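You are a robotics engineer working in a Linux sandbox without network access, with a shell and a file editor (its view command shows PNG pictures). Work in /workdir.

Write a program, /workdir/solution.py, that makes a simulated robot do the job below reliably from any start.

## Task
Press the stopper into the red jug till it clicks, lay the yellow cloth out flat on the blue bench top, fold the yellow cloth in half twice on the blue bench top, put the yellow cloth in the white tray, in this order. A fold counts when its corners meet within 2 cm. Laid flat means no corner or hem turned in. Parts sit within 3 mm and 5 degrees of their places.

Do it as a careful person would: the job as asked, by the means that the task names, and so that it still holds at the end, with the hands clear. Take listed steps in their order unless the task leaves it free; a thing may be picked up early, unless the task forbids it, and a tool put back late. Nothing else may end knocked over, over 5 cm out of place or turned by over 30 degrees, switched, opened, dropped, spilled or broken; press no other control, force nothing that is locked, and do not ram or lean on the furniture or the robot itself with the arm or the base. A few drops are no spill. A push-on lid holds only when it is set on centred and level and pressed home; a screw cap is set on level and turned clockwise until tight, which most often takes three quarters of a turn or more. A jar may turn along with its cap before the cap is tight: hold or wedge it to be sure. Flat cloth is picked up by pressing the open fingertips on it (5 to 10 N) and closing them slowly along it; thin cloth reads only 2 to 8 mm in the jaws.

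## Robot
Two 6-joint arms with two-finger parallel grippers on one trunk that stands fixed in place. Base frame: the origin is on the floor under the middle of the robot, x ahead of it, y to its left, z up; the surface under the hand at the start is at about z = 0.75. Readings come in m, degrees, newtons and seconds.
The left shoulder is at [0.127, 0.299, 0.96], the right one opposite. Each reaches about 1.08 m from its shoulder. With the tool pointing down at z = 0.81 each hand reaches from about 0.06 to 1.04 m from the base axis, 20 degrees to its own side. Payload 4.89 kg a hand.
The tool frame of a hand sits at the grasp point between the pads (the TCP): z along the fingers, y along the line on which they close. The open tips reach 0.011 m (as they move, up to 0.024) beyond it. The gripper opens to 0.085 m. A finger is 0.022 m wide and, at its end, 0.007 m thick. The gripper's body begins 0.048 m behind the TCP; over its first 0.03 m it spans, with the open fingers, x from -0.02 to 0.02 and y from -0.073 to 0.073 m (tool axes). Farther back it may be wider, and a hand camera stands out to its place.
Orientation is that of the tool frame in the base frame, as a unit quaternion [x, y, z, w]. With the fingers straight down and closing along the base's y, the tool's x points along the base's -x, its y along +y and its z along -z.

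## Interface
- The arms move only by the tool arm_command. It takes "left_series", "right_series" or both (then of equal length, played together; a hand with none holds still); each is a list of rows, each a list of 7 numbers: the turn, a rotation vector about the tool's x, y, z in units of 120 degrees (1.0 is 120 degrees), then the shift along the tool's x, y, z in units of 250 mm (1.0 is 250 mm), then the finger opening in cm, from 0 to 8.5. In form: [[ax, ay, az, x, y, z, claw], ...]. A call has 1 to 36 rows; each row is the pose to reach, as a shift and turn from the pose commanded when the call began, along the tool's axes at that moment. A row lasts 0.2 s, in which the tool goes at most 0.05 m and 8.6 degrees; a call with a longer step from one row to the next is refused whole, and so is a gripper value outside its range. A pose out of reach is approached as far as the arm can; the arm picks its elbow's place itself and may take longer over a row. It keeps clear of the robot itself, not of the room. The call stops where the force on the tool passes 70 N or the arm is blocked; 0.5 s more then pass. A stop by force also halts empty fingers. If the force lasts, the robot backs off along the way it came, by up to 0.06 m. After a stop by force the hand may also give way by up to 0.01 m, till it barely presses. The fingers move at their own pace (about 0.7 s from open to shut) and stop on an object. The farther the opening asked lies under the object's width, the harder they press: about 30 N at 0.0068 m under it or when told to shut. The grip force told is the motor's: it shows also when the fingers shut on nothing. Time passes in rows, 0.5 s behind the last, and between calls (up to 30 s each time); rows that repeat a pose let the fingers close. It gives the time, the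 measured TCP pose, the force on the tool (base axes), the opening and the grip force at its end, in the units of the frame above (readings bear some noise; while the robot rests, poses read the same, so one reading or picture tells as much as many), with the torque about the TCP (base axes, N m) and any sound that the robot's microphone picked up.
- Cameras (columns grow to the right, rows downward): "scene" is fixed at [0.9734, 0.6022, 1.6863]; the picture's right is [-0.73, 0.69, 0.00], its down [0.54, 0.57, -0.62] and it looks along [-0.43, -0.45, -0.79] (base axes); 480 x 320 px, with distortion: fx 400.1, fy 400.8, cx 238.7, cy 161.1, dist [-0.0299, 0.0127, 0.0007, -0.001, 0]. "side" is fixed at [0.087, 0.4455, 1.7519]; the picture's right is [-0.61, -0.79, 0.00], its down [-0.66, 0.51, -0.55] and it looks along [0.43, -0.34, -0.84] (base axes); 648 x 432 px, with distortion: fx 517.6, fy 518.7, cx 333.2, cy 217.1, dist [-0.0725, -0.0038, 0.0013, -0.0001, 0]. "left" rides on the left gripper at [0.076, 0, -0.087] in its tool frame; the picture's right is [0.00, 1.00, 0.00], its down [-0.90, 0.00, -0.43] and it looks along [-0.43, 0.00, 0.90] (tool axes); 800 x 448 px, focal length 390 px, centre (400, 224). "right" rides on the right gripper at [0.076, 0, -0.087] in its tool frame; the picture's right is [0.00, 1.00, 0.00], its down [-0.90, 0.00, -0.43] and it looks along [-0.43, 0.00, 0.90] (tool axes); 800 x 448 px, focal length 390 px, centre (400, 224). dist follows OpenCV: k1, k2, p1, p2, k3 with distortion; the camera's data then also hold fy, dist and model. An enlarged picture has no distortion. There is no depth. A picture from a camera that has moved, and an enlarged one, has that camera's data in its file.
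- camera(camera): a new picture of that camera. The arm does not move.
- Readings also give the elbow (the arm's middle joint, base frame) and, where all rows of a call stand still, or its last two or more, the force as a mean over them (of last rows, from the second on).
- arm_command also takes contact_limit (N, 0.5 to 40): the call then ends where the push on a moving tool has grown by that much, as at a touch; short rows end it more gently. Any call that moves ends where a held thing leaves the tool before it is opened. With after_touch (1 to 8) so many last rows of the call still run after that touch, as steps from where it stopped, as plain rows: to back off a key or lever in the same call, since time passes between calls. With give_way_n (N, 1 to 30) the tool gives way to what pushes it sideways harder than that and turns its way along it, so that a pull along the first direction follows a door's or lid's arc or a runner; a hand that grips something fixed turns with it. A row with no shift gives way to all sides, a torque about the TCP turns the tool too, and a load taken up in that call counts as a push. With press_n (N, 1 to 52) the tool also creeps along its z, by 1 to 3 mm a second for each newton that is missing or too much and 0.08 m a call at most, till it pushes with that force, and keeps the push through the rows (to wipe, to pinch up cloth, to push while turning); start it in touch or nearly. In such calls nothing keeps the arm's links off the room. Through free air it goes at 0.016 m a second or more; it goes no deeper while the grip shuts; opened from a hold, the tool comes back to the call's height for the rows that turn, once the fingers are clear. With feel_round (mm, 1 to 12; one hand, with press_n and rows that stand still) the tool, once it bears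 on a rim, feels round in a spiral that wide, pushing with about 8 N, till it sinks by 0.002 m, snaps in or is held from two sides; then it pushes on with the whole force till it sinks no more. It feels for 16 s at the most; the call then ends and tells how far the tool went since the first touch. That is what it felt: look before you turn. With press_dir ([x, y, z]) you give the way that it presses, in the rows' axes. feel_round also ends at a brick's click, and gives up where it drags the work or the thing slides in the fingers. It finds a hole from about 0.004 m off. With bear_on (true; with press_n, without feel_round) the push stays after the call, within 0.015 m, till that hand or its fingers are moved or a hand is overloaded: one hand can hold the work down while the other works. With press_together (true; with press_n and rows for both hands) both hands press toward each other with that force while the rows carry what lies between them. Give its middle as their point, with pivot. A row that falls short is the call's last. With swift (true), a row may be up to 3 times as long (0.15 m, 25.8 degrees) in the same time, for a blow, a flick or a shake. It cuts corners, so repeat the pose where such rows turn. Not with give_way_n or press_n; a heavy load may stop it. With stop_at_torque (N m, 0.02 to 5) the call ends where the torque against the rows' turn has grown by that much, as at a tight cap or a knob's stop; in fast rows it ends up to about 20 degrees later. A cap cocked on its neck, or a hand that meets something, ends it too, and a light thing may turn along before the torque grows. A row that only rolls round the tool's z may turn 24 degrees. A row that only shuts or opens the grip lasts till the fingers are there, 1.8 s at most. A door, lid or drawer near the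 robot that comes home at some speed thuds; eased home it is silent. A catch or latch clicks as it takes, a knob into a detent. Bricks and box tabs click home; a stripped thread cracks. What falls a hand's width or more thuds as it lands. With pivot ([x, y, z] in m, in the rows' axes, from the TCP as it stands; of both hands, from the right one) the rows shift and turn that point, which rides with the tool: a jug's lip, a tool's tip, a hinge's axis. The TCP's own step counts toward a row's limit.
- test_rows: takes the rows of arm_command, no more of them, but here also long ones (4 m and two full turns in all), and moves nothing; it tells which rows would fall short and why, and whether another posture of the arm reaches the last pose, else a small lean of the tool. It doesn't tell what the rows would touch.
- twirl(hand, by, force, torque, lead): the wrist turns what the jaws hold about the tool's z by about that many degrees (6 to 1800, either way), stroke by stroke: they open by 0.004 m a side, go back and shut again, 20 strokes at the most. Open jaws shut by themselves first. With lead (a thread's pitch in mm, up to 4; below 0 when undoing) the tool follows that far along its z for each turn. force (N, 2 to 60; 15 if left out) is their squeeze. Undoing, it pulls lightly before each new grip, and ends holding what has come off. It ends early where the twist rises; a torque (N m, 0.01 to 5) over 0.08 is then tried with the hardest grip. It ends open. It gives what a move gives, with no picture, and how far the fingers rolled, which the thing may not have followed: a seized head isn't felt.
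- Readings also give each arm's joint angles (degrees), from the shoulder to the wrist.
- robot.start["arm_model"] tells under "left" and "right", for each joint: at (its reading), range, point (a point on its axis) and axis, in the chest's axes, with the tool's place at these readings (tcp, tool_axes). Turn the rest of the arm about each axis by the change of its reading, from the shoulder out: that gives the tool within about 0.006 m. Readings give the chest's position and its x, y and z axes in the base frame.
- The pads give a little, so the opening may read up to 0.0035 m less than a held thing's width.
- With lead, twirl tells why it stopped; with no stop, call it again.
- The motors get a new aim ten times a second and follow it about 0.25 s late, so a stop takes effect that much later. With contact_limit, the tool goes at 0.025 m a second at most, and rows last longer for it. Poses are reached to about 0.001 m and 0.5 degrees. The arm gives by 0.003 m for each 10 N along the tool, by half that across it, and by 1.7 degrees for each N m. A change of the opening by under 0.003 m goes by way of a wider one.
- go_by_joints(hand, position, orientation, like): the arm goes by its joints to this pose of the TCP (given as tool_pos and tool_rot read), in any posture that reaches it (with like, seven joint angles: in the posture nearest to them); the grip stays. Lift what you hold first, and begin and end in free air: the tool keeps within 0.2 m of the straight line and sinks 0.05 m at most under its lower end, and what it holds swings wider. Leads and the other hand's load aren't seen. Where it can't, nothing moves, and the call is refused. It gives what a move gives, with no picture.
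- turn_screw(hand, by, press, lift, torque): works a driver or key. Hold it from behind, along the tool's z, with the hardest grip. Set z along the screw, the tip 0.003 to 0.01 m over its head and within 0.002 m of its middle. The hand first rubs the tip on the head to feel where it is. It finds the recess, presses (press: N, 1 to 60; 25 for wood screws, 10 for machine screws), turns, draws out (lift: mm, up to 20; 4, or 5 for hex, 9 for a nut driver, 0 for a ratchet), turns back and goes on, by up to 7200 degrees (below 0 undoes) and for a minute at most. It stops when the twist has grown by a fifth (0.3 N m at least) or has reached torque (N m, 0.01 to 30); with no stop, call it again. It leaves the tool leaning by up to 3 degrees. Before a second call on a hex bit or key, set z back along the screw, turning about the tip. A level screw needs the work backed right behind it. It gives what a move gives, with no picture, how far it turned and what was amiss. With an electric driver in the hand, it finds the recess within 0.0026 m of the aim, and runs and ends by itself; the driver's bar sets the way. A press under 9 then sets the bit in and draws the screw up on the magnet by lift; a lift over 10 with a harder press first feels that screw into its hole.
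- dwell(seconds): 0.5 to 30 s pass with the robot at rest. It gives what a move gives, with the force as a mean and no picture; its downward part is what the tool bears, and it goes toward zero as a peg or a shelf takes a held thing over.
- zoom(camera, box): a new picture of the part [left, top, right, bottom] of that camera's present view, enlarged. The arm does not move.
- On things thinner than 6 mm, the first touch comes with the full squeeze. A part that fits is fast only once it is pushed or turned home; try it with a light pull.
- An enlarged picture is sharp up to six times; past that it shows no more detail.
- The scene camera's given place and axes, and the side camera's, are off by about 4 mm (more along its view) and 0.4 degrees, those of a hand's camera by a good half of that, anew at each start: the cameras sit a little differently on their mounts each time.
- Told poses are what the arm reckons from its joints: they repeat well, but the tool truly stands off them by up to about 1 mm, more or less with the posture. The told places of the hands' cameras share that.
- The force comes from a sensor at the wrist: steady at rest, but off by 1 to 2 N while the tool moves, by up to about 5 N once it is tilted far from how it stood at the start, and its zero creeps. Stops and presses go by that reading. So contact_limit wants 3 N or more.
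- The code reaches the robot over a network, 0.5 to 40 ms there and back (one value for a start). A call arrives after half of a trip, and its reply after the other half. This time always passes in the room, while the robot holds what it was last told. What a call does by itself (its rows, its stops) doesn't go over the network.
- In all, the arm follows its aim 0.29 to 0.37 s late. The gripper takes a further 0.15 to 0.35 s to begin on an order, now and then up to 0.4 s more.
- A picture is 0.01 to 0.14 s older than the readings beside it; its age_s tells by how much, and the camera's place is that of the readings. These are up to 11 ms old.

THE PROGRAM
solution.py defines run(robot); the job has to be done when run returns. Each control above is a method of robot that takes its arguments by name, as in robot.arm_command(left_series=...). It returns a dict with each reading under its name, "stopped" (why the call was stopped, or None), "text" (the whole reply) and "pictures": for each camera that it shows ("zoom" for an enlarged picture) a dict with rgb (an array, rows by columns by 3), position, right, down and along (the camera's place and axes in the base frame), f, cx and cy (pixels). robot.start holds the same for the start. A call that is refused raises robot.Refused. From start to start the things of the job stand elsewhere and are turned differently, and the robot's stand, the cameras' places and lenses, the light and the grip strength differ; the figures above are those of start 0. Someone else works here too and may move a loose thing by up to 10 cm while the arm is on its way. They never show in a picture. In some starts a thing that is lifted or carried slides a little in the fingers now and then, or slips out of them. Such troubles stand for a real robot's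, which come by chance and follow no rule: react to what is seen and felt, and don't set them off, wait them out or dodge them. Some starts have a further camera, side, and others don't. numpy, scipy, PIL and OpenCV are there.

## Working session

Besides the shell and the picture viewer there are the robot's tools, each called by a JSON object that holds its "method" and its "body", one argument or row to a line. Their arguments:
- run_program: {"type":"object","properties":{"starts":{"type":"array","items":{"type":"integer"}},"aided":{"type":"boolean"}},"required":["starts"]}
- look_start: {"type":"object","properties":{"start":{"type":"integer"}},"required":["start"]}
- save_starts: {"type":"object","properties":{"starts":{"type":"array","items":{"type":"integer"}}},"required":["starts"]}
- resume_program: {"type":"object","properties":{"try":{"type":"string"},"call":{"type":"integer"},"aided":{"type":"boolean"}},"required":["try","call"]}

Start 0 reads:
time: 0.0
left_tool_pos: [0.5362, 0.5294, 1.0787]
left_tool_rot: [0.0, 1.0, 0.0, 0.0]
left_contact_force: [0.0, 0.0, 0.0]
left_torque: [0.0, 0.0, 0.0]
left_finger_gap: 0.0852
left_gripper_force: 0.0
left_joint angles: [-28.9, -2.3, 0.0, 101.7, 99.4, 90.0, -28.9]
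left_elbow: [0.049, 0.4061, 1.385]
right_tool_pos: [0.5561, -0.0668, 1.0551]
right_tool_rot: [0.0, 1.0, 0.0, 0.0]
right_contact_force: [0.0, 0.0, 0.0]
right_torque: [0.0, 0.0, 0.0]
right_finger_gap: 0.0852
right_gripper_force: 0.0
right_joint angles: [22.7, 14.9, 0.0, 86.0, 100.9, 90.0, 22.7]
right_elbow: [0.1579, -0.3712, 1.3709]
chest position: [-0.0001, -0.0001, 0.96]
chest axes: [[1.0, -0.0002, 0.0], [0.0002, 1.0, 0.0], [0.0, 0.0, 1.0]]
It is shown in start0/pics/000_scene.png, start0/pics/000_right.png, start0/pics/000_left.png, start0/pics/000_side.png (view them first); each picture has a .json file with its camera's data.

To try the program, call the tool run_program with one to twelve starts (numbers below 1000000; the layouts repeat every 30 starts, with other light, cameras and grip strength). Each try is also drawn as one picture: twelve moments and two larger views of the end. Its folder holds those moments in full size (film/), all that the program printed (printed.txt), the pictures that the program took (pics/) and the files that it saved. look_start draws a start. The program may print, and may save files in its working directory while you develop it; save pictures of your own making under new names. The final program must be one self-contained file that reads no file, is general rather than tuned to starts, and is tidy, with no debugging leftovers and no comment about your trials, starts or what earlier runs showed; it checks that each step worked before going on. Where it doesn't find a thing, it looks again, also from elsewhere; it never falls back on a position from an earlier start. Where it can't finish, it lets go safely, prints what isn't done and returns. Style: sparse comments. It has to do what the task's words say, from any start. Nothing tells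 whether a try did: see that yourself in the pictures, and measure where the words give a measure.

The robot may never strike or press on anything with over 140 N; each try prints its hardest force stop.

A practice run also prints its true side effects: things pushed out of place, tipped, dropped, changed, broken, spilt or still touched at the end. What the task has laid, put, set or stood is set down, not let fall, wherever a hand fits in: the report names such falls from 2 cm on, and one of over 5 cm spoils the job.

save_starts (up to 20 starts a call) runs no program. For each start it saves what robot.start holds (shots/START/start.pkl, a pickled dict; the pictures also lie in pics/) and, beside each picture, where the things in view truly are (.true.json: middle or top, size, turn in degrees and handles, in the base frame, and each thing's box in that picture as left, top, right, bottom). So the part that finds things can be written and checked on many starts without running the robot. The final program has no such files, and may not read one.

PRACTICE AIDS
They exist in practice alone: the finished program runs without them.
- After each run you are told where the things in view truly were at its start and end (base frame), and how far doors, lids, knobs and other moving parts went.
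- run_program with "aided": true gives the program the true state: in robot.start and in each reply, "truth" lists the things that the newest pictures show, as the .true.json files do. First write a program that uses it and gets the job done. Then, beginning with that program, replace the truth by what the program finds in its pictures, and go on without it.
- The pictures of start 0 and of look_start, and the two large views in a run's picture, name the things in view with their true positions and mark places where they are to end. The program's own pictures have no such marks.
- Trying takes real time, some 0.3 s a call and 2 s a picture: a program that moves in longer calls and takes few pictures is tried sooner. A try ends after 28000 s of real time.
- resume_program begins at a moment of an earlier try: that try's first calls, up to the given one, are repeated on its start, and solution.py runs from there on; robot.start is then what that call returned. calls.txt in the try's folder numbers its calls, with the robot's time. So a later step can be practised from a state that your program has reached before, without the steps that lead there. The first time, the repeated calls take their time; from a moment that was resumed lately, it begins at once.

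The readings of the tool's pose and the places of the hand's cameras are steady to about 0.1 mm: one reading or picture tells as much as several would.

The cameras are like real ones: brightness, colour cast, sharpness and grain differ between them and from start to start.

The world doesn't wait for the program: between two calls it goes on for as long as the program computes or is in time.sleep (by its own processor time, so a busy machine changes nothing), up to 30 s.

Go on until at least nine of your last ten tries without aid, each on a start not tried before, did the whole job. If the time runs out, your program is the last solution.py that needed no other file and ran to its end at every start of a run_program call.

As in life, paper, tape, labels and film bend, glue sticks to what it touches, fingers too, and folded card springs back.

```bash
cd /workdir; ls -laR . | head -50; nproc; free -g; python3 -V; for f in start0/pics/*.json; do echo $f; cat $f; echo; done
```

```text
.:
total 16
drwxr-xr-x  4 agent agent 4096 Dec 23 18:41 .
drwxr-xr-x 22 root  root  4096 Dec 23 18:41 ..
drwxr-xr-x  2 agent agent 4096 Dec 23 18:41 pics
drwxr-xr-x  3 agent agent 4096 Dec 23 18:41 start0

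./pics:
total 8
drwxr-xr-x 2 agent agent 4096 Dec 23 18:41 .
drwxr-xr-x 4 agent agent 4096 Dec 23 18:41 ..

./start0:
total 12
drwxr-xr-x 3 agent agent 4096 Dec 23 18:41 .
drwxr-xr-x 4 agent agent 4096 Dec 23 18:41 ..
drwxr-xr-x 2 agent agent 4096 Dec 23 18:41 pics

./start0/pics:
total 1508
drwxr-xr-x 2 agent agent   4096 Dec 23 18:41 .
drwxr-xr-x 3 agent agent   4096 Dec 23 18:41 ..
-rw-r--r-- 1 agent agent    195 Jan  1  1970 000_left.json
-rw-r--r-- 1 agent agent 467326 Jan  1  1970 000_left.png
-rw-r--r-- 1 agent agent    193 Jan  1  1970 000_right.json
-rw-r--r-- 1 agent agent 477485 Jan  1  1970 000_right.png
-rw-r--r-- 1 agent agent    276 Jan  1  1970 000_scene.json
-rw-r--r-- 1 agent agent 188603 Jan  1  1970 000_scene.png
-rw-r--r-- 1 agent agent    278 Jan  1  1970 000_side.json
-rw-r--r-- 1 agent agent 375123 Jan  1  1970 000_side.png
2
               total        used        free      shared  buff/cache   available
Mem:               3           0           3           0           0           3
Swap:              0           0           0
Python 3.13.15
start0/pics/000_left.json
{"position": [0.4607, 0.529, 1.166], "right": [-0.0006, 1.0, -0.0013], "down": [0.9025, 0.0011, 0.4308], "along": [0.4308, -0.0009, -0.9025], "f": 389.8, "cx": 400.0, "cy": 224.0, "age_s": 0.041}
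start0/pics/000_right.json
{"position": [0.4798, -0.0664, 1.1415], "right": [-0.0, 1.0, -0.0009], "down": [0.9024, 0.0004, 0.431], "along": [0.431, -0.0007, -0.9024], "f": 389.8, "cx": 400.0, "cy": 224.0, "age_s": 0.026}
start0/pics/000_scene.json
{"position": [0.9734, 0.6022, 1.6863], "right": [-0.7256, 0.6881, 0.0], "down": [0.5409, 0.5704, -0.6181], "along": [-0.4253, -0.4485, -0.7861], "f": 400.1, "cx": 238.7, "cy": 161.1, "fy": 400.8, "dist": [-0.0299, 0.0127, 0.0007, -0.001, 0], "model": "radial", "age_s": 0.103}
start0/pics/000_side.json
{"position": [0.087, 0.4455, 1.7519], "right": [-0.6113, -0.7914, 0.0], "down": [-0.6612, 0.5108, -0.5495], "along": [0.4348, -0.3359, -0.8355], "f": 517.6, "cx": 333.2, "cy": 217.1, "fy": 518.7, "dist": [-0.0725, -0.0038, 0.0013, -0.0001, 0], "model": "radial", "age_s": 0.086}
```

View /workdir/start0/pics/000_scene.png

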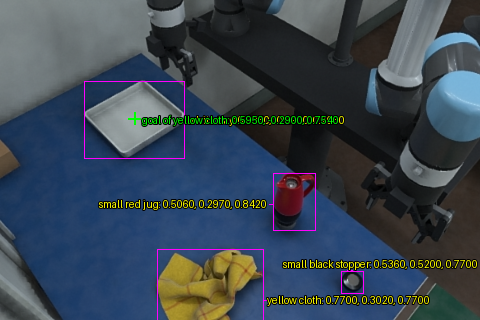

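View /workdir/start0/pics/000_side.png

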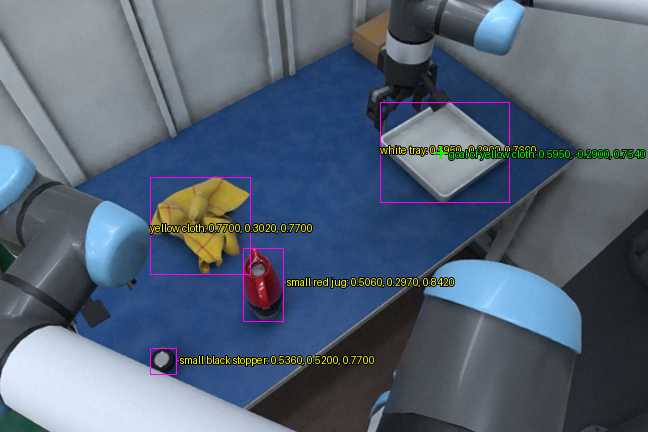

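View /workdir/start0/pics/000_left.png

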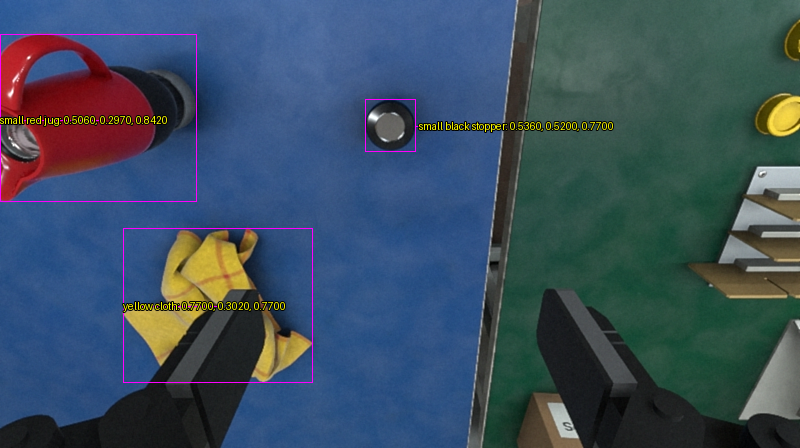

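View /workdir/start0/pics/000_right.png

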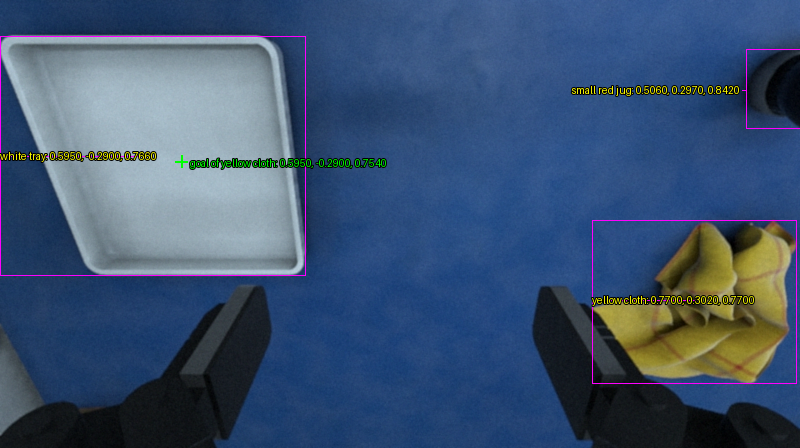

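{"method": "save_starts", "body": {
  "starts": [0,1,2,3,4,5,6,7,8,9,10,11,12,13,14,15,16,17,18,19]
}}

```text
shots/0: start.pkl, pics/000_scene.true.json, pics/000_right.true.json, pics/000_left.true.json, pics/000_side.true.json
shots/1: start.pkl, pics/000_scene.true.json, pics/000_right.true.json, pics/000_left.true.json, pics/000_side.true.json
shots/2: start.pkl, pics/000_scene.true.json, pics/000_right.true.json, pics/000_left.true.json, pics/000_side.true.json
shots/3: start.pkl, pics/000_scene.true.json, pics/000_right.true.json, pics/000_left.true.json, pics/000_side.true.json
shots/4: start.pkl, pics/000_scene.true.json, pics/000_right.true.json, pics/000_left.true.json, pics/000_side.true.json
shots/5: start.pkl, pics/000_scene.true.json, pics/000_right.true.json, pics/000_left.true.json, pics/000_side.true.json
shots/6: start.pkl, pics/000_scene.true.json, pics/000_right.true.json, pics/000_left.true.json, pics/000_side.true.json
shots/7: start.pkl, pics/000_scene.true.json, pics/000_right.true.json, pics/000_left.true.json, pics/000_side.true.json
shots/8: start.pkl, pics/000_scene.true.json, pics/000_right.true.json, pics/000_left.true.json, pics/000_side.true.json
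shots/9: start.pkl, pics/000_scene.true.json, pics/000_right.true.json, pics/000_left.true.json, pics/000_side.true.json
shots/10: start.pkl, pics/000_scene.true.json, pics/000_right.true.json, pics/000_left.true.json, pics/000_side.true.json
shots/11: start.pkl, pics/000_scene.true.json, pics/000_right.true.json, pics/000_left.true.json, pics/000_side.true.json
shots/12: start.pkl, pics/000_scene.true.json, pics/000_right.true.json, pics/000_left.true.json, pics/000_side.true.json
shots/13: start.pkl, pics/000_scene.true.json, pics/000_right.true.json, pics/000_left.true.json, pics/000_side.true.json
shots/14: start.pkl, pics/000_scene.true.json, pics/000_right.true.json, pics/000_left.true.json, pics/000_side.true.json
shots/15: start.pkl, pics/000_scene.true.json, pics/000_right.true.json, pics/000_left.true.json, pics/000_side.true.json
shots/16: start.pkl, pics/000_scene.true.json, pics/000_right.true.json, pics/000_left.true.json, pics/000_side.true.json
shots/17: start.pkl, pics/000_scene.true.json, pics/000_right.true.json, pics/000_left.true.json, pics/000_side.true.json
shots/18: start.pkl, pics/000_scene.true.json, pics/000_right.true.json, pics/000_left.true.json, pics/000_side.true.json
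shots/19: start.pkl, pics/000_scene.true.json, pics/000_right.true.json, pics/000_left.true.json, pics/000_side.true.json
```

{"method": "save_starts", "body": {
  "starts": [20,21,22,23,24,25,26,27,28,29]
}}

```text
shots/20: start.pkl, pics/000_scene.true.json, pics/000_right.true.json, pics/000_left.true.json, pics/000_side.true.json
shots/21: start.pkl, pics/000_scene.true.json, pics/000_right.true.json, pics/000_left.true.json, pics/000_side.true.json
shots/22: start.pkl, pics/000_scene.true.json, pics/000_right.true.json, pics/000_left.true.json, pics/000_side.true.json
shots/23: start.pkl, pics/000_scene.true.json, pics/000_right.true.json, pics/000_left.true.json, pics/000_side.true.json
shots/24: start.pkl, pics/000_scene.true.json, pics/000_right.true.json, pics/000_left.true.json, pics/000_side.true.json
shots/25: start.pkl, pics/000_scene.true.json, pics/000_right.true.json, pics/000_left.true.json, pics/000_side.true.json
shots/26: start.pkl, pics/000_scene.true.json, pics/000_right.true.json, pics/000_left.true.json, pics/000_side.true.json
shots/27: start.pkl, pics/000_scene.true.json, pics/000_right.true.json, pics/000_left.true.json, pics/000_side.true.json
shots/28: start.pkl, pics/000_scene.true.json, pics/000_right.true.json, pics/000_left.true.json, pics/000_side.true.json
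shots/29: start.pkl, pics/000_scene.true.json, pics/000_right.true.json, pics/000_left.true.json, pics/000_side.true.json
```

```bash
cd /workdir; ls -R shots/0; cat shots/0/pics/000_side.true.json; python3 -c "
import pickle
d=pickle.load(open('shots/0/start.pkl','rb'))
for k,v in d.items():
    if k=='pictures':
        for c,p in v.items(): print(c,{a:(b if a!='rgb' else b.shape) for a,b in p.items()})
    else: print(k,v)
"; pip list 2>/dev/null; which gcc g++ cc
```

```text
shots/0:
pics
start.pkl

shots/0/pics:
000_left.json
000_left.png
000_left.true.json
000_right.json
000_right.png
000_right.true.json
000_scene.json
000_scene.png
000_scene.true.json
000_side.json
000_side.png
000_side.true.json
{"time_s": 0.0, "things": [{"name": "small red jug", "centre": [0.506, 0.297, 0.842], "size": [0.101, 0.072, 0.184], "yaw": -24.0, "tilt": 0, "foot_top_z": [0.75, 0.934], "handles": [[0.463, 0.316, 0.894]], "box": [243, 248, 283, 321]}, {"name": "small black stopper", "centre": [0.536, 0.52, 0.77], "size": [0.048, 0.048, 0.041], "yaw": 71.0, "tilt": 0, "foot_top_z": [0.75, 0.791], "box": [150, 348, 176, 374]}, {"name": "yellow cloth", "centre": [0.77, 0.302, 0.77], "corners": [[0.878, 0.22, 0.761], [0.836, 0.409, 0.753], [0.662, 0.349, 0.751], [0.785, 0.164, 0.751]], "top_z": 0.81, "own_corners": [[0.662, 0.349, 0.751], [0.74, 0.239, 0.751], [0.785, 0.164, 0.751], [0.836, 0.409, 0.753]], "lies_open": 0.33, "box": [150, 177, 250, 274]}, {"name": "blue bench top", "top": [0.725, 0.03, 0.75], "size": [1.21, 0.69], "yaw": -90.0}, {"name": "tray", "top": [0.595, -0.29, 0.754], "size": [0.224, 0.224], "yaw": -90.0}, {"name": "white tray", "centre": [0.595, -0.29, 0.766], "size": [0.23, 0.23, 0.032], "yaw": -90.0, "tilt": 0, "foot_top_z": [0.75, 0.782], "box": [380, 102, 509,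 202]}]}stopped None
text time: 0.0
left_tool_pos: [0.5362, 0.5294, 1.0787]
left_tool_rot: [0.0, 1.0, 0.0, 0.0]
left_contact_force: [0.0, 0.0, 0.0]
left_torque: [0.0, 0.0, 0.0]
left_finger_gap: 0.0852
left_gripper_force: 0.0
left_joint angles: [-28.9, -2.3, 0.0, 101.7, 99.4, 90.0, -28.9]
left_elbow: [0.049, 0.4061, 1.385]
right_tool_pos: [0.5561, -0.0668, 1.0551]
right_tool_rot: [0.0, 1.0, 0.0, 0.0]
right_contact_force: [0.0, 0.0, 0.0]
right_torque: [0.0, 0.0, 0.0]
right_finger_gap: 0.0852
right_gripper_force: 0.0
right_joint angles: [22.7, 14.9, 0.0, 86.0, 100.9, 90.0, 22.7]
right_elbow: [0.1579, -0.3712, 1.3709]
chest position: [-0.0001, -0.0001, 0.96]
chest axes: [[1.0, -0.0002, 0.0], [0.0002, 1.0, 0.0], [0.0, 0.0, 1.0]]
time 0.0
left_tool_pos [0.5362, 0.5294, 1.0787]
left_tool_rot [0.0, 1.0, 0.0, 0.0]
left_contact_force [0.0, 0.0, 0.0]
left_torque [0.0, 0.0, 0.0]
left_finger_gap 0.0852
left_gripper_force 0.0
left_joint angles [-28.9, -2.3, 0.0, 101.7, 99.4, 90.0, -28.9]
left_elbow [0.049, 0.4061, 1.385]
right_tool_pos [0.5561, -0.0668, 1.0551]
right_tool_rot [0.0, 1.0, 0.0, 0.0]
right_contact_force [0.0, 0.0, 0.0]
right_torque [0.0, 0.0, 0.0]
right_finger_gap 0.0852
right_gripper_force 0.0
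right_joint angles [22.7, 14.9, 0.0, 86.0, 100.9, 90.0, 22.7]
right_elbow [0.1579, -0.3712, 1.3709]
chest position [-0.0001, -0.0001, 0.96]
chest axes [[1.0, -0.0002, 0.0], [0.0002, 1.0, 0.0], [0.0, 0.0, 1.0]]
scene {'position': array([0.9734, 0.6022, 1.6863]), 'right': array([-0.7256,  0.6881,  0.    ]), 'down': array([ 0.5409,  0.5704, -0.6181]), 'along': array([-0.4253, -0.4485, -0.7861]), 'f': 400.1, 'cx': 238.7, 'cy': 161.1, 'fy': 400.8, 'dist': array([-0.0299,  0.0127,  0.0007, -0.001 ,  0.    ]), 'model': 'radial', 'age_s': 0.103, 'rgb': (320, 480, 3)}
right {'position': array([ 0.4798, -0.0664,  1.1415]), 'right': array([-0.e+00,  1.e+00, -9.e-04]), 'down': array([9.024e-01, 4.000e-04, 4.310e-01]), 'along': array([ 4.310e-01, -7.000e-04, -9.024e-01]), 'f': 389.8, 'cx': 400.0, 'cy': 224.0, 'age_s': 0.026, 'rgb': (448, 800, 3)}
left {'position': array([0.4607, 0.529 , 1.166 ]), 'right': array([-6.0e-04,  1.0e+00, -1.3e-03]), 'down': array([0.9025, 0.0011, 0.4308]), 'along': array([ 4.308e-01, -9.000e-04, -9.025e-01]), 'f': 389.8, 'cx': 400.0, 'cy': 224.0, 'age_s': 0.041, 'rgb': (448, 800, 3)}
side {'position': array([0.087 , 0.4455, 1.7519]), 'right': array([-0.6113, -0.7914,  0.    ]), 'down': array([-0.6612,  0.5108, -0.5495]), 'along': array([ 0.4348, -0.3359, -0.8355]), 'f': 517.6, 'cx': 333.2, 'cy': 217.1, 'fy': 518.7, 'dist': array([-0.0725, -0.0038,  0.0013, -0.0001,  0.    ]), 'model': 'radial', 'age_s': 0.086, 'rgb': (432, 648, 3)}
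arm_model {'left': {'at': [-28.88, -2.28, 0.0, 101.65, 99.4, 90.02, -28.86], 'range': [[-170.0, 170.0], [-95.0, 112.0], [0.0, 0.0], [2.0, 164.0], [-66.0, 273.0], [-170.0, 170.0], [-175.0, 175.0]], 'point': [[0.06, 0.42, 0.0], [0.1266, 0.2992, 0.0], [0.1266, 0.2992, 0.0], [0.0486, 0.4057, 0.4247], [0.3873, 0.5925, 0.3608], [0.4486, 0.4813, 0.3608], [0.5362, 0.5296, 0.2608]], 'axis': [[0.0, 0.0, -1.0], [-0.4829, 0.8757, 0.0], [0.0, 0.0, 0.0], [-0.4829, 0.8757, 0.0], [0.4829, -0.8757, 0.0], [0.8757, 0.4829, 0.0004], [-0.0002, -0.0005, 1.0]], 'slides': [False, False, False, False, False, False, False], 'tcp': [0.5362, 0.5297, 0.1188], 'tool_axes': [[-1.0, -0.0003, -0.0002], [-0.0003, 1.0, 0.0005], [0.0002, 0.0005, -1.0]]}, 'right': {'at': [22.73, 14.87, 0.0, 85.96, 100.89, 89.97, 22.74], 'range': [[-170.0, 170.0], [-95.0, 112.0], [0.0, 0.0], [2.0, 164.0], [-66.0, 273.0], [-170.0, 170.0], [-175.0, 175.0]], 'point': [[0.06, -0.42, 0.0], [0.0067, -0.2927, 0.0], [0.0067, -0.2927, 0.0], [0.1579, -0.3714, 0.4108], [0.513, -0.2226, 0.3371], [0.4639, -0.1055, 0.3371], [0.5562, -0.0668, 0.2372]], 'axis': [[0.0, 0.0, 1.0], [-0.3864, 0.9223, 0.0], [0.0, 0.0, 0.0], [-0.3864, 0.9223, 0.0], [0.3864, -0.9223, 0.0], [-0.9223, -0.3864, -0.0009], [0.0006, 0.0008, -1.0]], 'slides': [False, False, False, False, False, False, False], 'tcp': [0.5563, -0.0667, 0.0951], 'tool_axes': [[-1.0, 0.0002, -0.0006], [0.0002, 1.0, 0.0008], [0.0006, 0.0008, -1.0]]}}which: no gcc in (/usr/local/sbin:/usr/local/bin:/usr/sbin:/usr/bin:/sbin:/bin)
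which: no g++ in (/usr/local/sbin:/usr/local/bin:/usr/sbin:/usr/bin:/sbin:/bin)
which: no cc in (/usr/local/sbin:/usr/local/bin:/usr/sbin:/usr/bin:/sbin:/bin)
```

```bash
cd /workdir; mkdir -p v; python3 -c "
import pickle,cv2,numpy as np
for part in range(2):
    ims=[]
    for s in range(part*15,part*15+15):
        d=pickle.load(open(f'shots/{s}/start.pkl','rb'))
        im=cv2.resize(d['pictures']['scene']['rgb'][:,:,::-1],(480,320)).copy()
        cv2.putText(im,str(s)+' '+str(d['pictures']['scene']['rgb'].shape[:2]),(5,20),0,0.7,(0,0,255),2)
        ims.append(im)
    ims.append(ims[0]*0)
    cv2.imwrite(f'v/scene{part}.jpg',np.vstack([np.hstack(ims[i*4:i*4+4]) for i in range(4)]))
"
```

```text
(no output)
```

View /workdir/v/scene0.jpg

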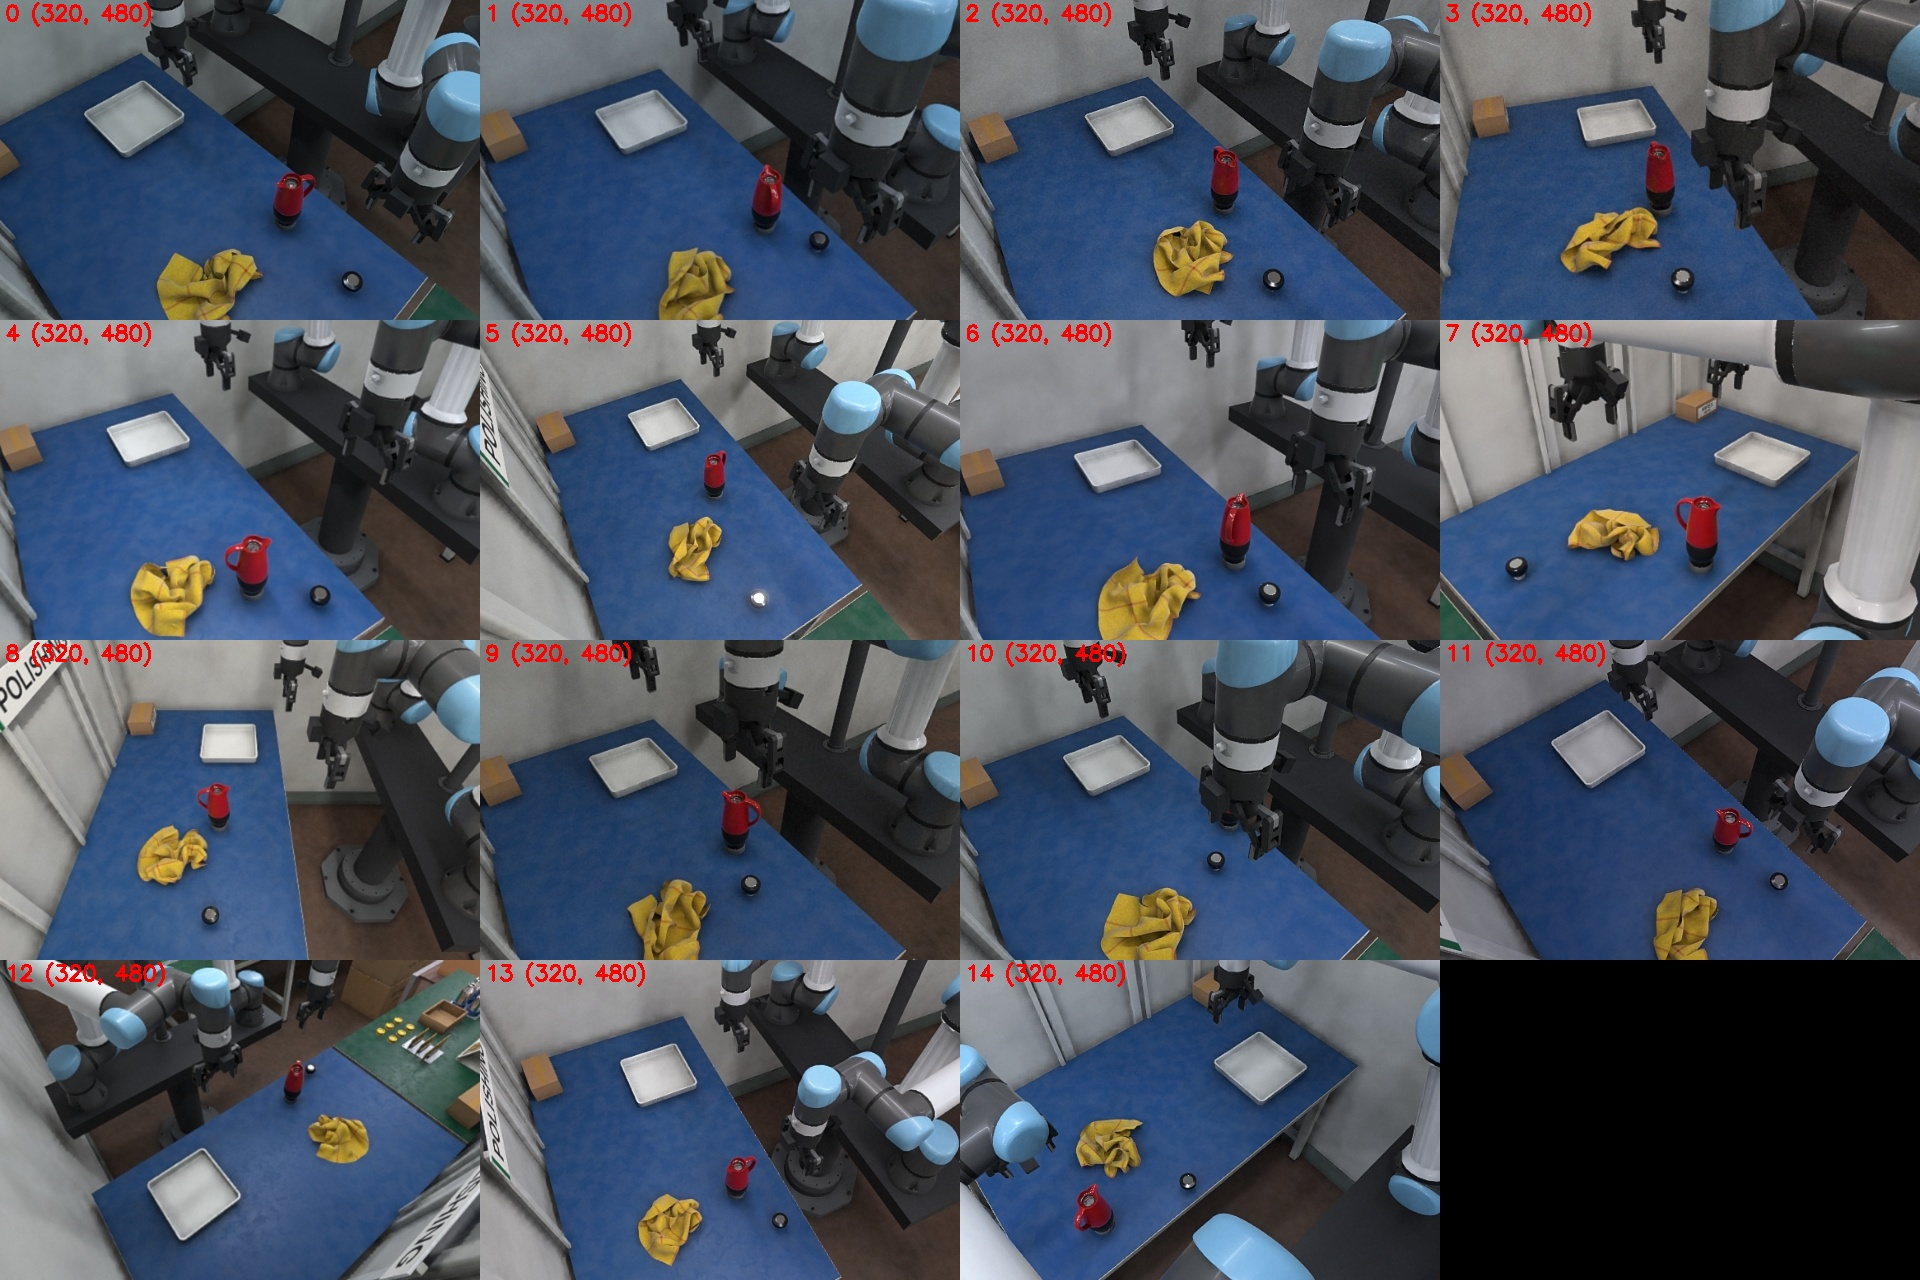

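View /workdir/v/scene1.jpg

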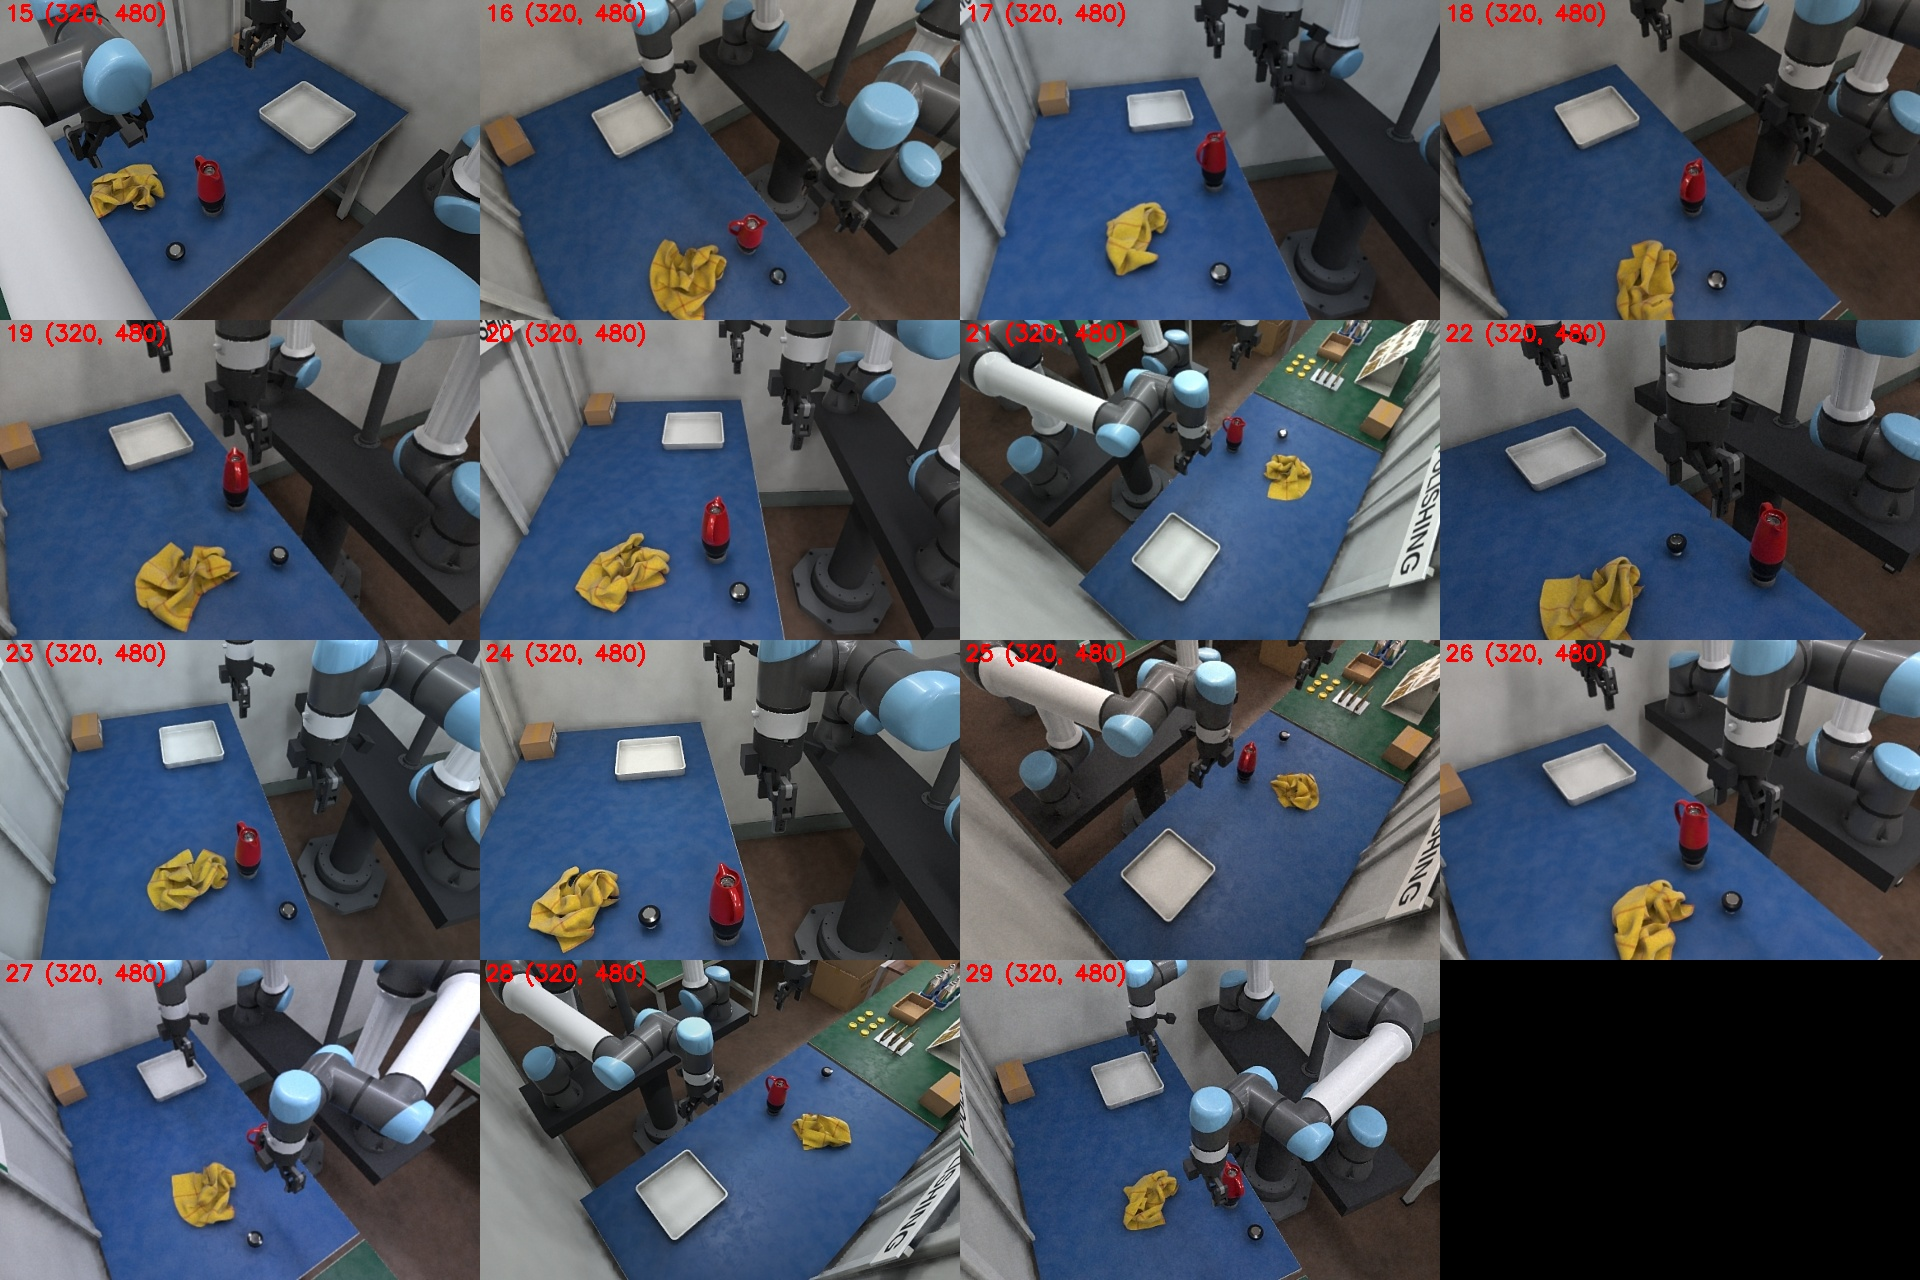

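```bash
cd /workdir; python3 -c "
import json,glob,pickle,os
import numpy as np
for s in range(30):
    T={}
    for f in glob.glob(f'shots/{s}/pics/*.true.json'):
        for t in json.load(open(f))['things']: T[t['name']]=t
    d=pickle.load(open(f'shots/{s}/start.pkl','rb'))
    b=np.array(T['blue bench top']['top'][:2])
    r=lambda n:np.round(np.array(T[n]['centre'][:2])-b,2) if n in T else None
    print(s,'side' in d['pictures'],b,'jug',r('small red jug'),T.get('small red jug',{}).get('yaw'),'stop',r('small black stopper'),'cloth',r('yellow cloth'),T['yellow cloth']['lies_open'],[n for n in T if n not in('small red jug','small black stopper','yellow cloth','blue bench top','tray','white tray')])
"
python3 -c "
import pickle,cv2,numpy as np
ims=[]
for s in [1,2,3,4,5,6]:
    d=pickle.load(open(f'shots/{s}/start.pkl','rb'))
    ims.append(d['pictures']['left']['rgb'][:,:,::-1])
cv2.imwrite(f'v/a.jpg',np.vstack([np.hstack(ims[i*2:i*2+2]) for i in range(3)]))
"
```

```text
0 True [0.725 0.03 ] jug [-0.22  0.27] -24.0 stop [-0.19  0.49] cloth [0.05 0.27] 0.33 []
1 True [0.675 0.03 ] jug [-0.21  0.25] -116.0 stop [-0.28  0.37] cloth [0.02 0.3 ] 0.25 []
2 True [ 0.675 -0.07 ] jug [-0.19  0.14] 80.0 stop [-0.15  0.4 ] cloth [-0.04  0.24] 0.25 []
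3 True [ 0.825 -0.07 ] jug [-0.15  0.14] 89.0 stop [-0.12  0.39] cloth [-0.02  0.21] 0.26 []
4 True [ 0.825 -0.07 ] jug [-0.11  0.39] 161.0 stop [-0.24  0.5 ] cloth [0.04 0.3 ] 0.27 []
5 True [ 0.825 -0.07 ] jug [-0.15  0.1 ] 25.0 stop [-0.05  0.5 ] cloth [0.02 0.26] 0.24 []
6 True [ 0.875 -0.07 ] jug [-0.21  0.26] -144.0 stop [-0.21  0.39] cloth [0.   0.25] 0.33 []
7 True [ 0.725 -0.02 ] jug [-0.27  0.19] -161.0 stop [0.01 0.49] cloth [-0.06  0.25] 0.26 []
8 True [0.875 0.03 ] jug [-0.09  0.12] -175.0 stop [-0.09  0.44] cloth [0.03 0.24] 0.31 []
9 True [ 0.675 -0.02 ] jug [-0.22  0.18] -58.0 stop [-0.16  0.3 ] cloth [0.04 0.27] 0.27 []
10 True [ 0.675 -0.12 ] jug [-0.29  0.16] -145.0 stop [-0.17  0.25] cloth [0.05 0.3 ] 0.31 []
11 True [ 0.725 -0.02 ] jug [-0.21  0.22] -65.0 stop [-0.24  0.39] cloth [0.02 0.3 ] 0.24 []
12 True [0.775 0.03 ] jug [-0.24  0.24] -52.0 stop [-0.29  0.4 ] cloth [0.01 0.24] 0.31 []
13 True [ 0.775 -0.02 ] jug [-0.2   0.24] 7.0 stop [-0.26  0.39] cloth [0.04 0.26] 0.25 []
14 True [ 0.775 -0.07 ] jug [-0.25  0.4 ] -60.0 stop [-0.3   0.15] cloth [-0.06  0.25] 0.27 []
15 True [ 0.675 -0.07 ] jug [-0.18  0.13] 174.0 stop [-0.24  0.3 ] cloth [0.01 0.27] 0.24 []
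16 True [ 0.725 -0.02 ] jug [-0.2  0.3] 145.0 stop [-0.22  0.43] cloth [-0.02  0.29] 0.33 []
17 True [ 0.825 -0.07 ] jug [-0.23  0.13] -152.0 stop [-0.18  0.44] cloth [0.   0.27] 0.22 []
18 True [0.825 0.03 ] jug [-0.18  0.19] -153.0 stop [-0.12  0.41] cloth [0.02 0.31] 0.25 []
19 True [ 0.675 -0.07 ] jug [-0.25  0.09] -112.0 stop [-0.26  0.31] cloth [-0.04  0.25] 0.32 []
20 True [0.825 0.03 ] jug [-0.2  0.3] -104.0 stop [-0.26  0.41] cloth [0.02 0.33] 0.3 []
21 True [ 0.775 -0.02 ] jug [-0.24  0.22] 8.0 stop [-0.08  0.41] cloth [0.04 0.24] 0.32 []
22 True [ 0.725 -0.02 ] jug [-0.29  0.38] 59.0 stop [-0.19  0.21] cloth [0.02 0.23] 0.36 []
23 True [ 0.825 -0.02 ] jug [-0.21  0.28] 102.0 stop [-0.28  0.44] cloth [-0.05  0.28] 0.29 []
24 True [ 0.875 -0.12 ] jug [-0.28  0.43] -81.0 stop [-0.11  0.36] cloth [0.05 0.28] 0.27 []
25 True [ 0.675 -0.02 ] jug [-0.18  0.17] 112.0 stop [-0.18  0.48] cloth [0.01 0.27] 0.24 []
26 True [0.675 0.03 ] jug [-0.18  0.16] 99.0 stop [-0.17  0.34] cloth [0.   0.25] 0.23 []
27 True [0.675 0.03 ] jug [-0.23  0.22] 153.0 stop [-0.06  0.46] cloth [-0.02  0.25] 0.32 []
28 True [0.825 0.03 ] jug [-0.18  0.18] 5.0 stop [-0.15  0.5 ] cloth [0.02 0.24] 0.25 []
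29 True [0.725 0.03 ] jug [-0.26  0.34] -87.0 stop [-0.27  0.47] cloth [-0.03  0.21] 0.24 []
```

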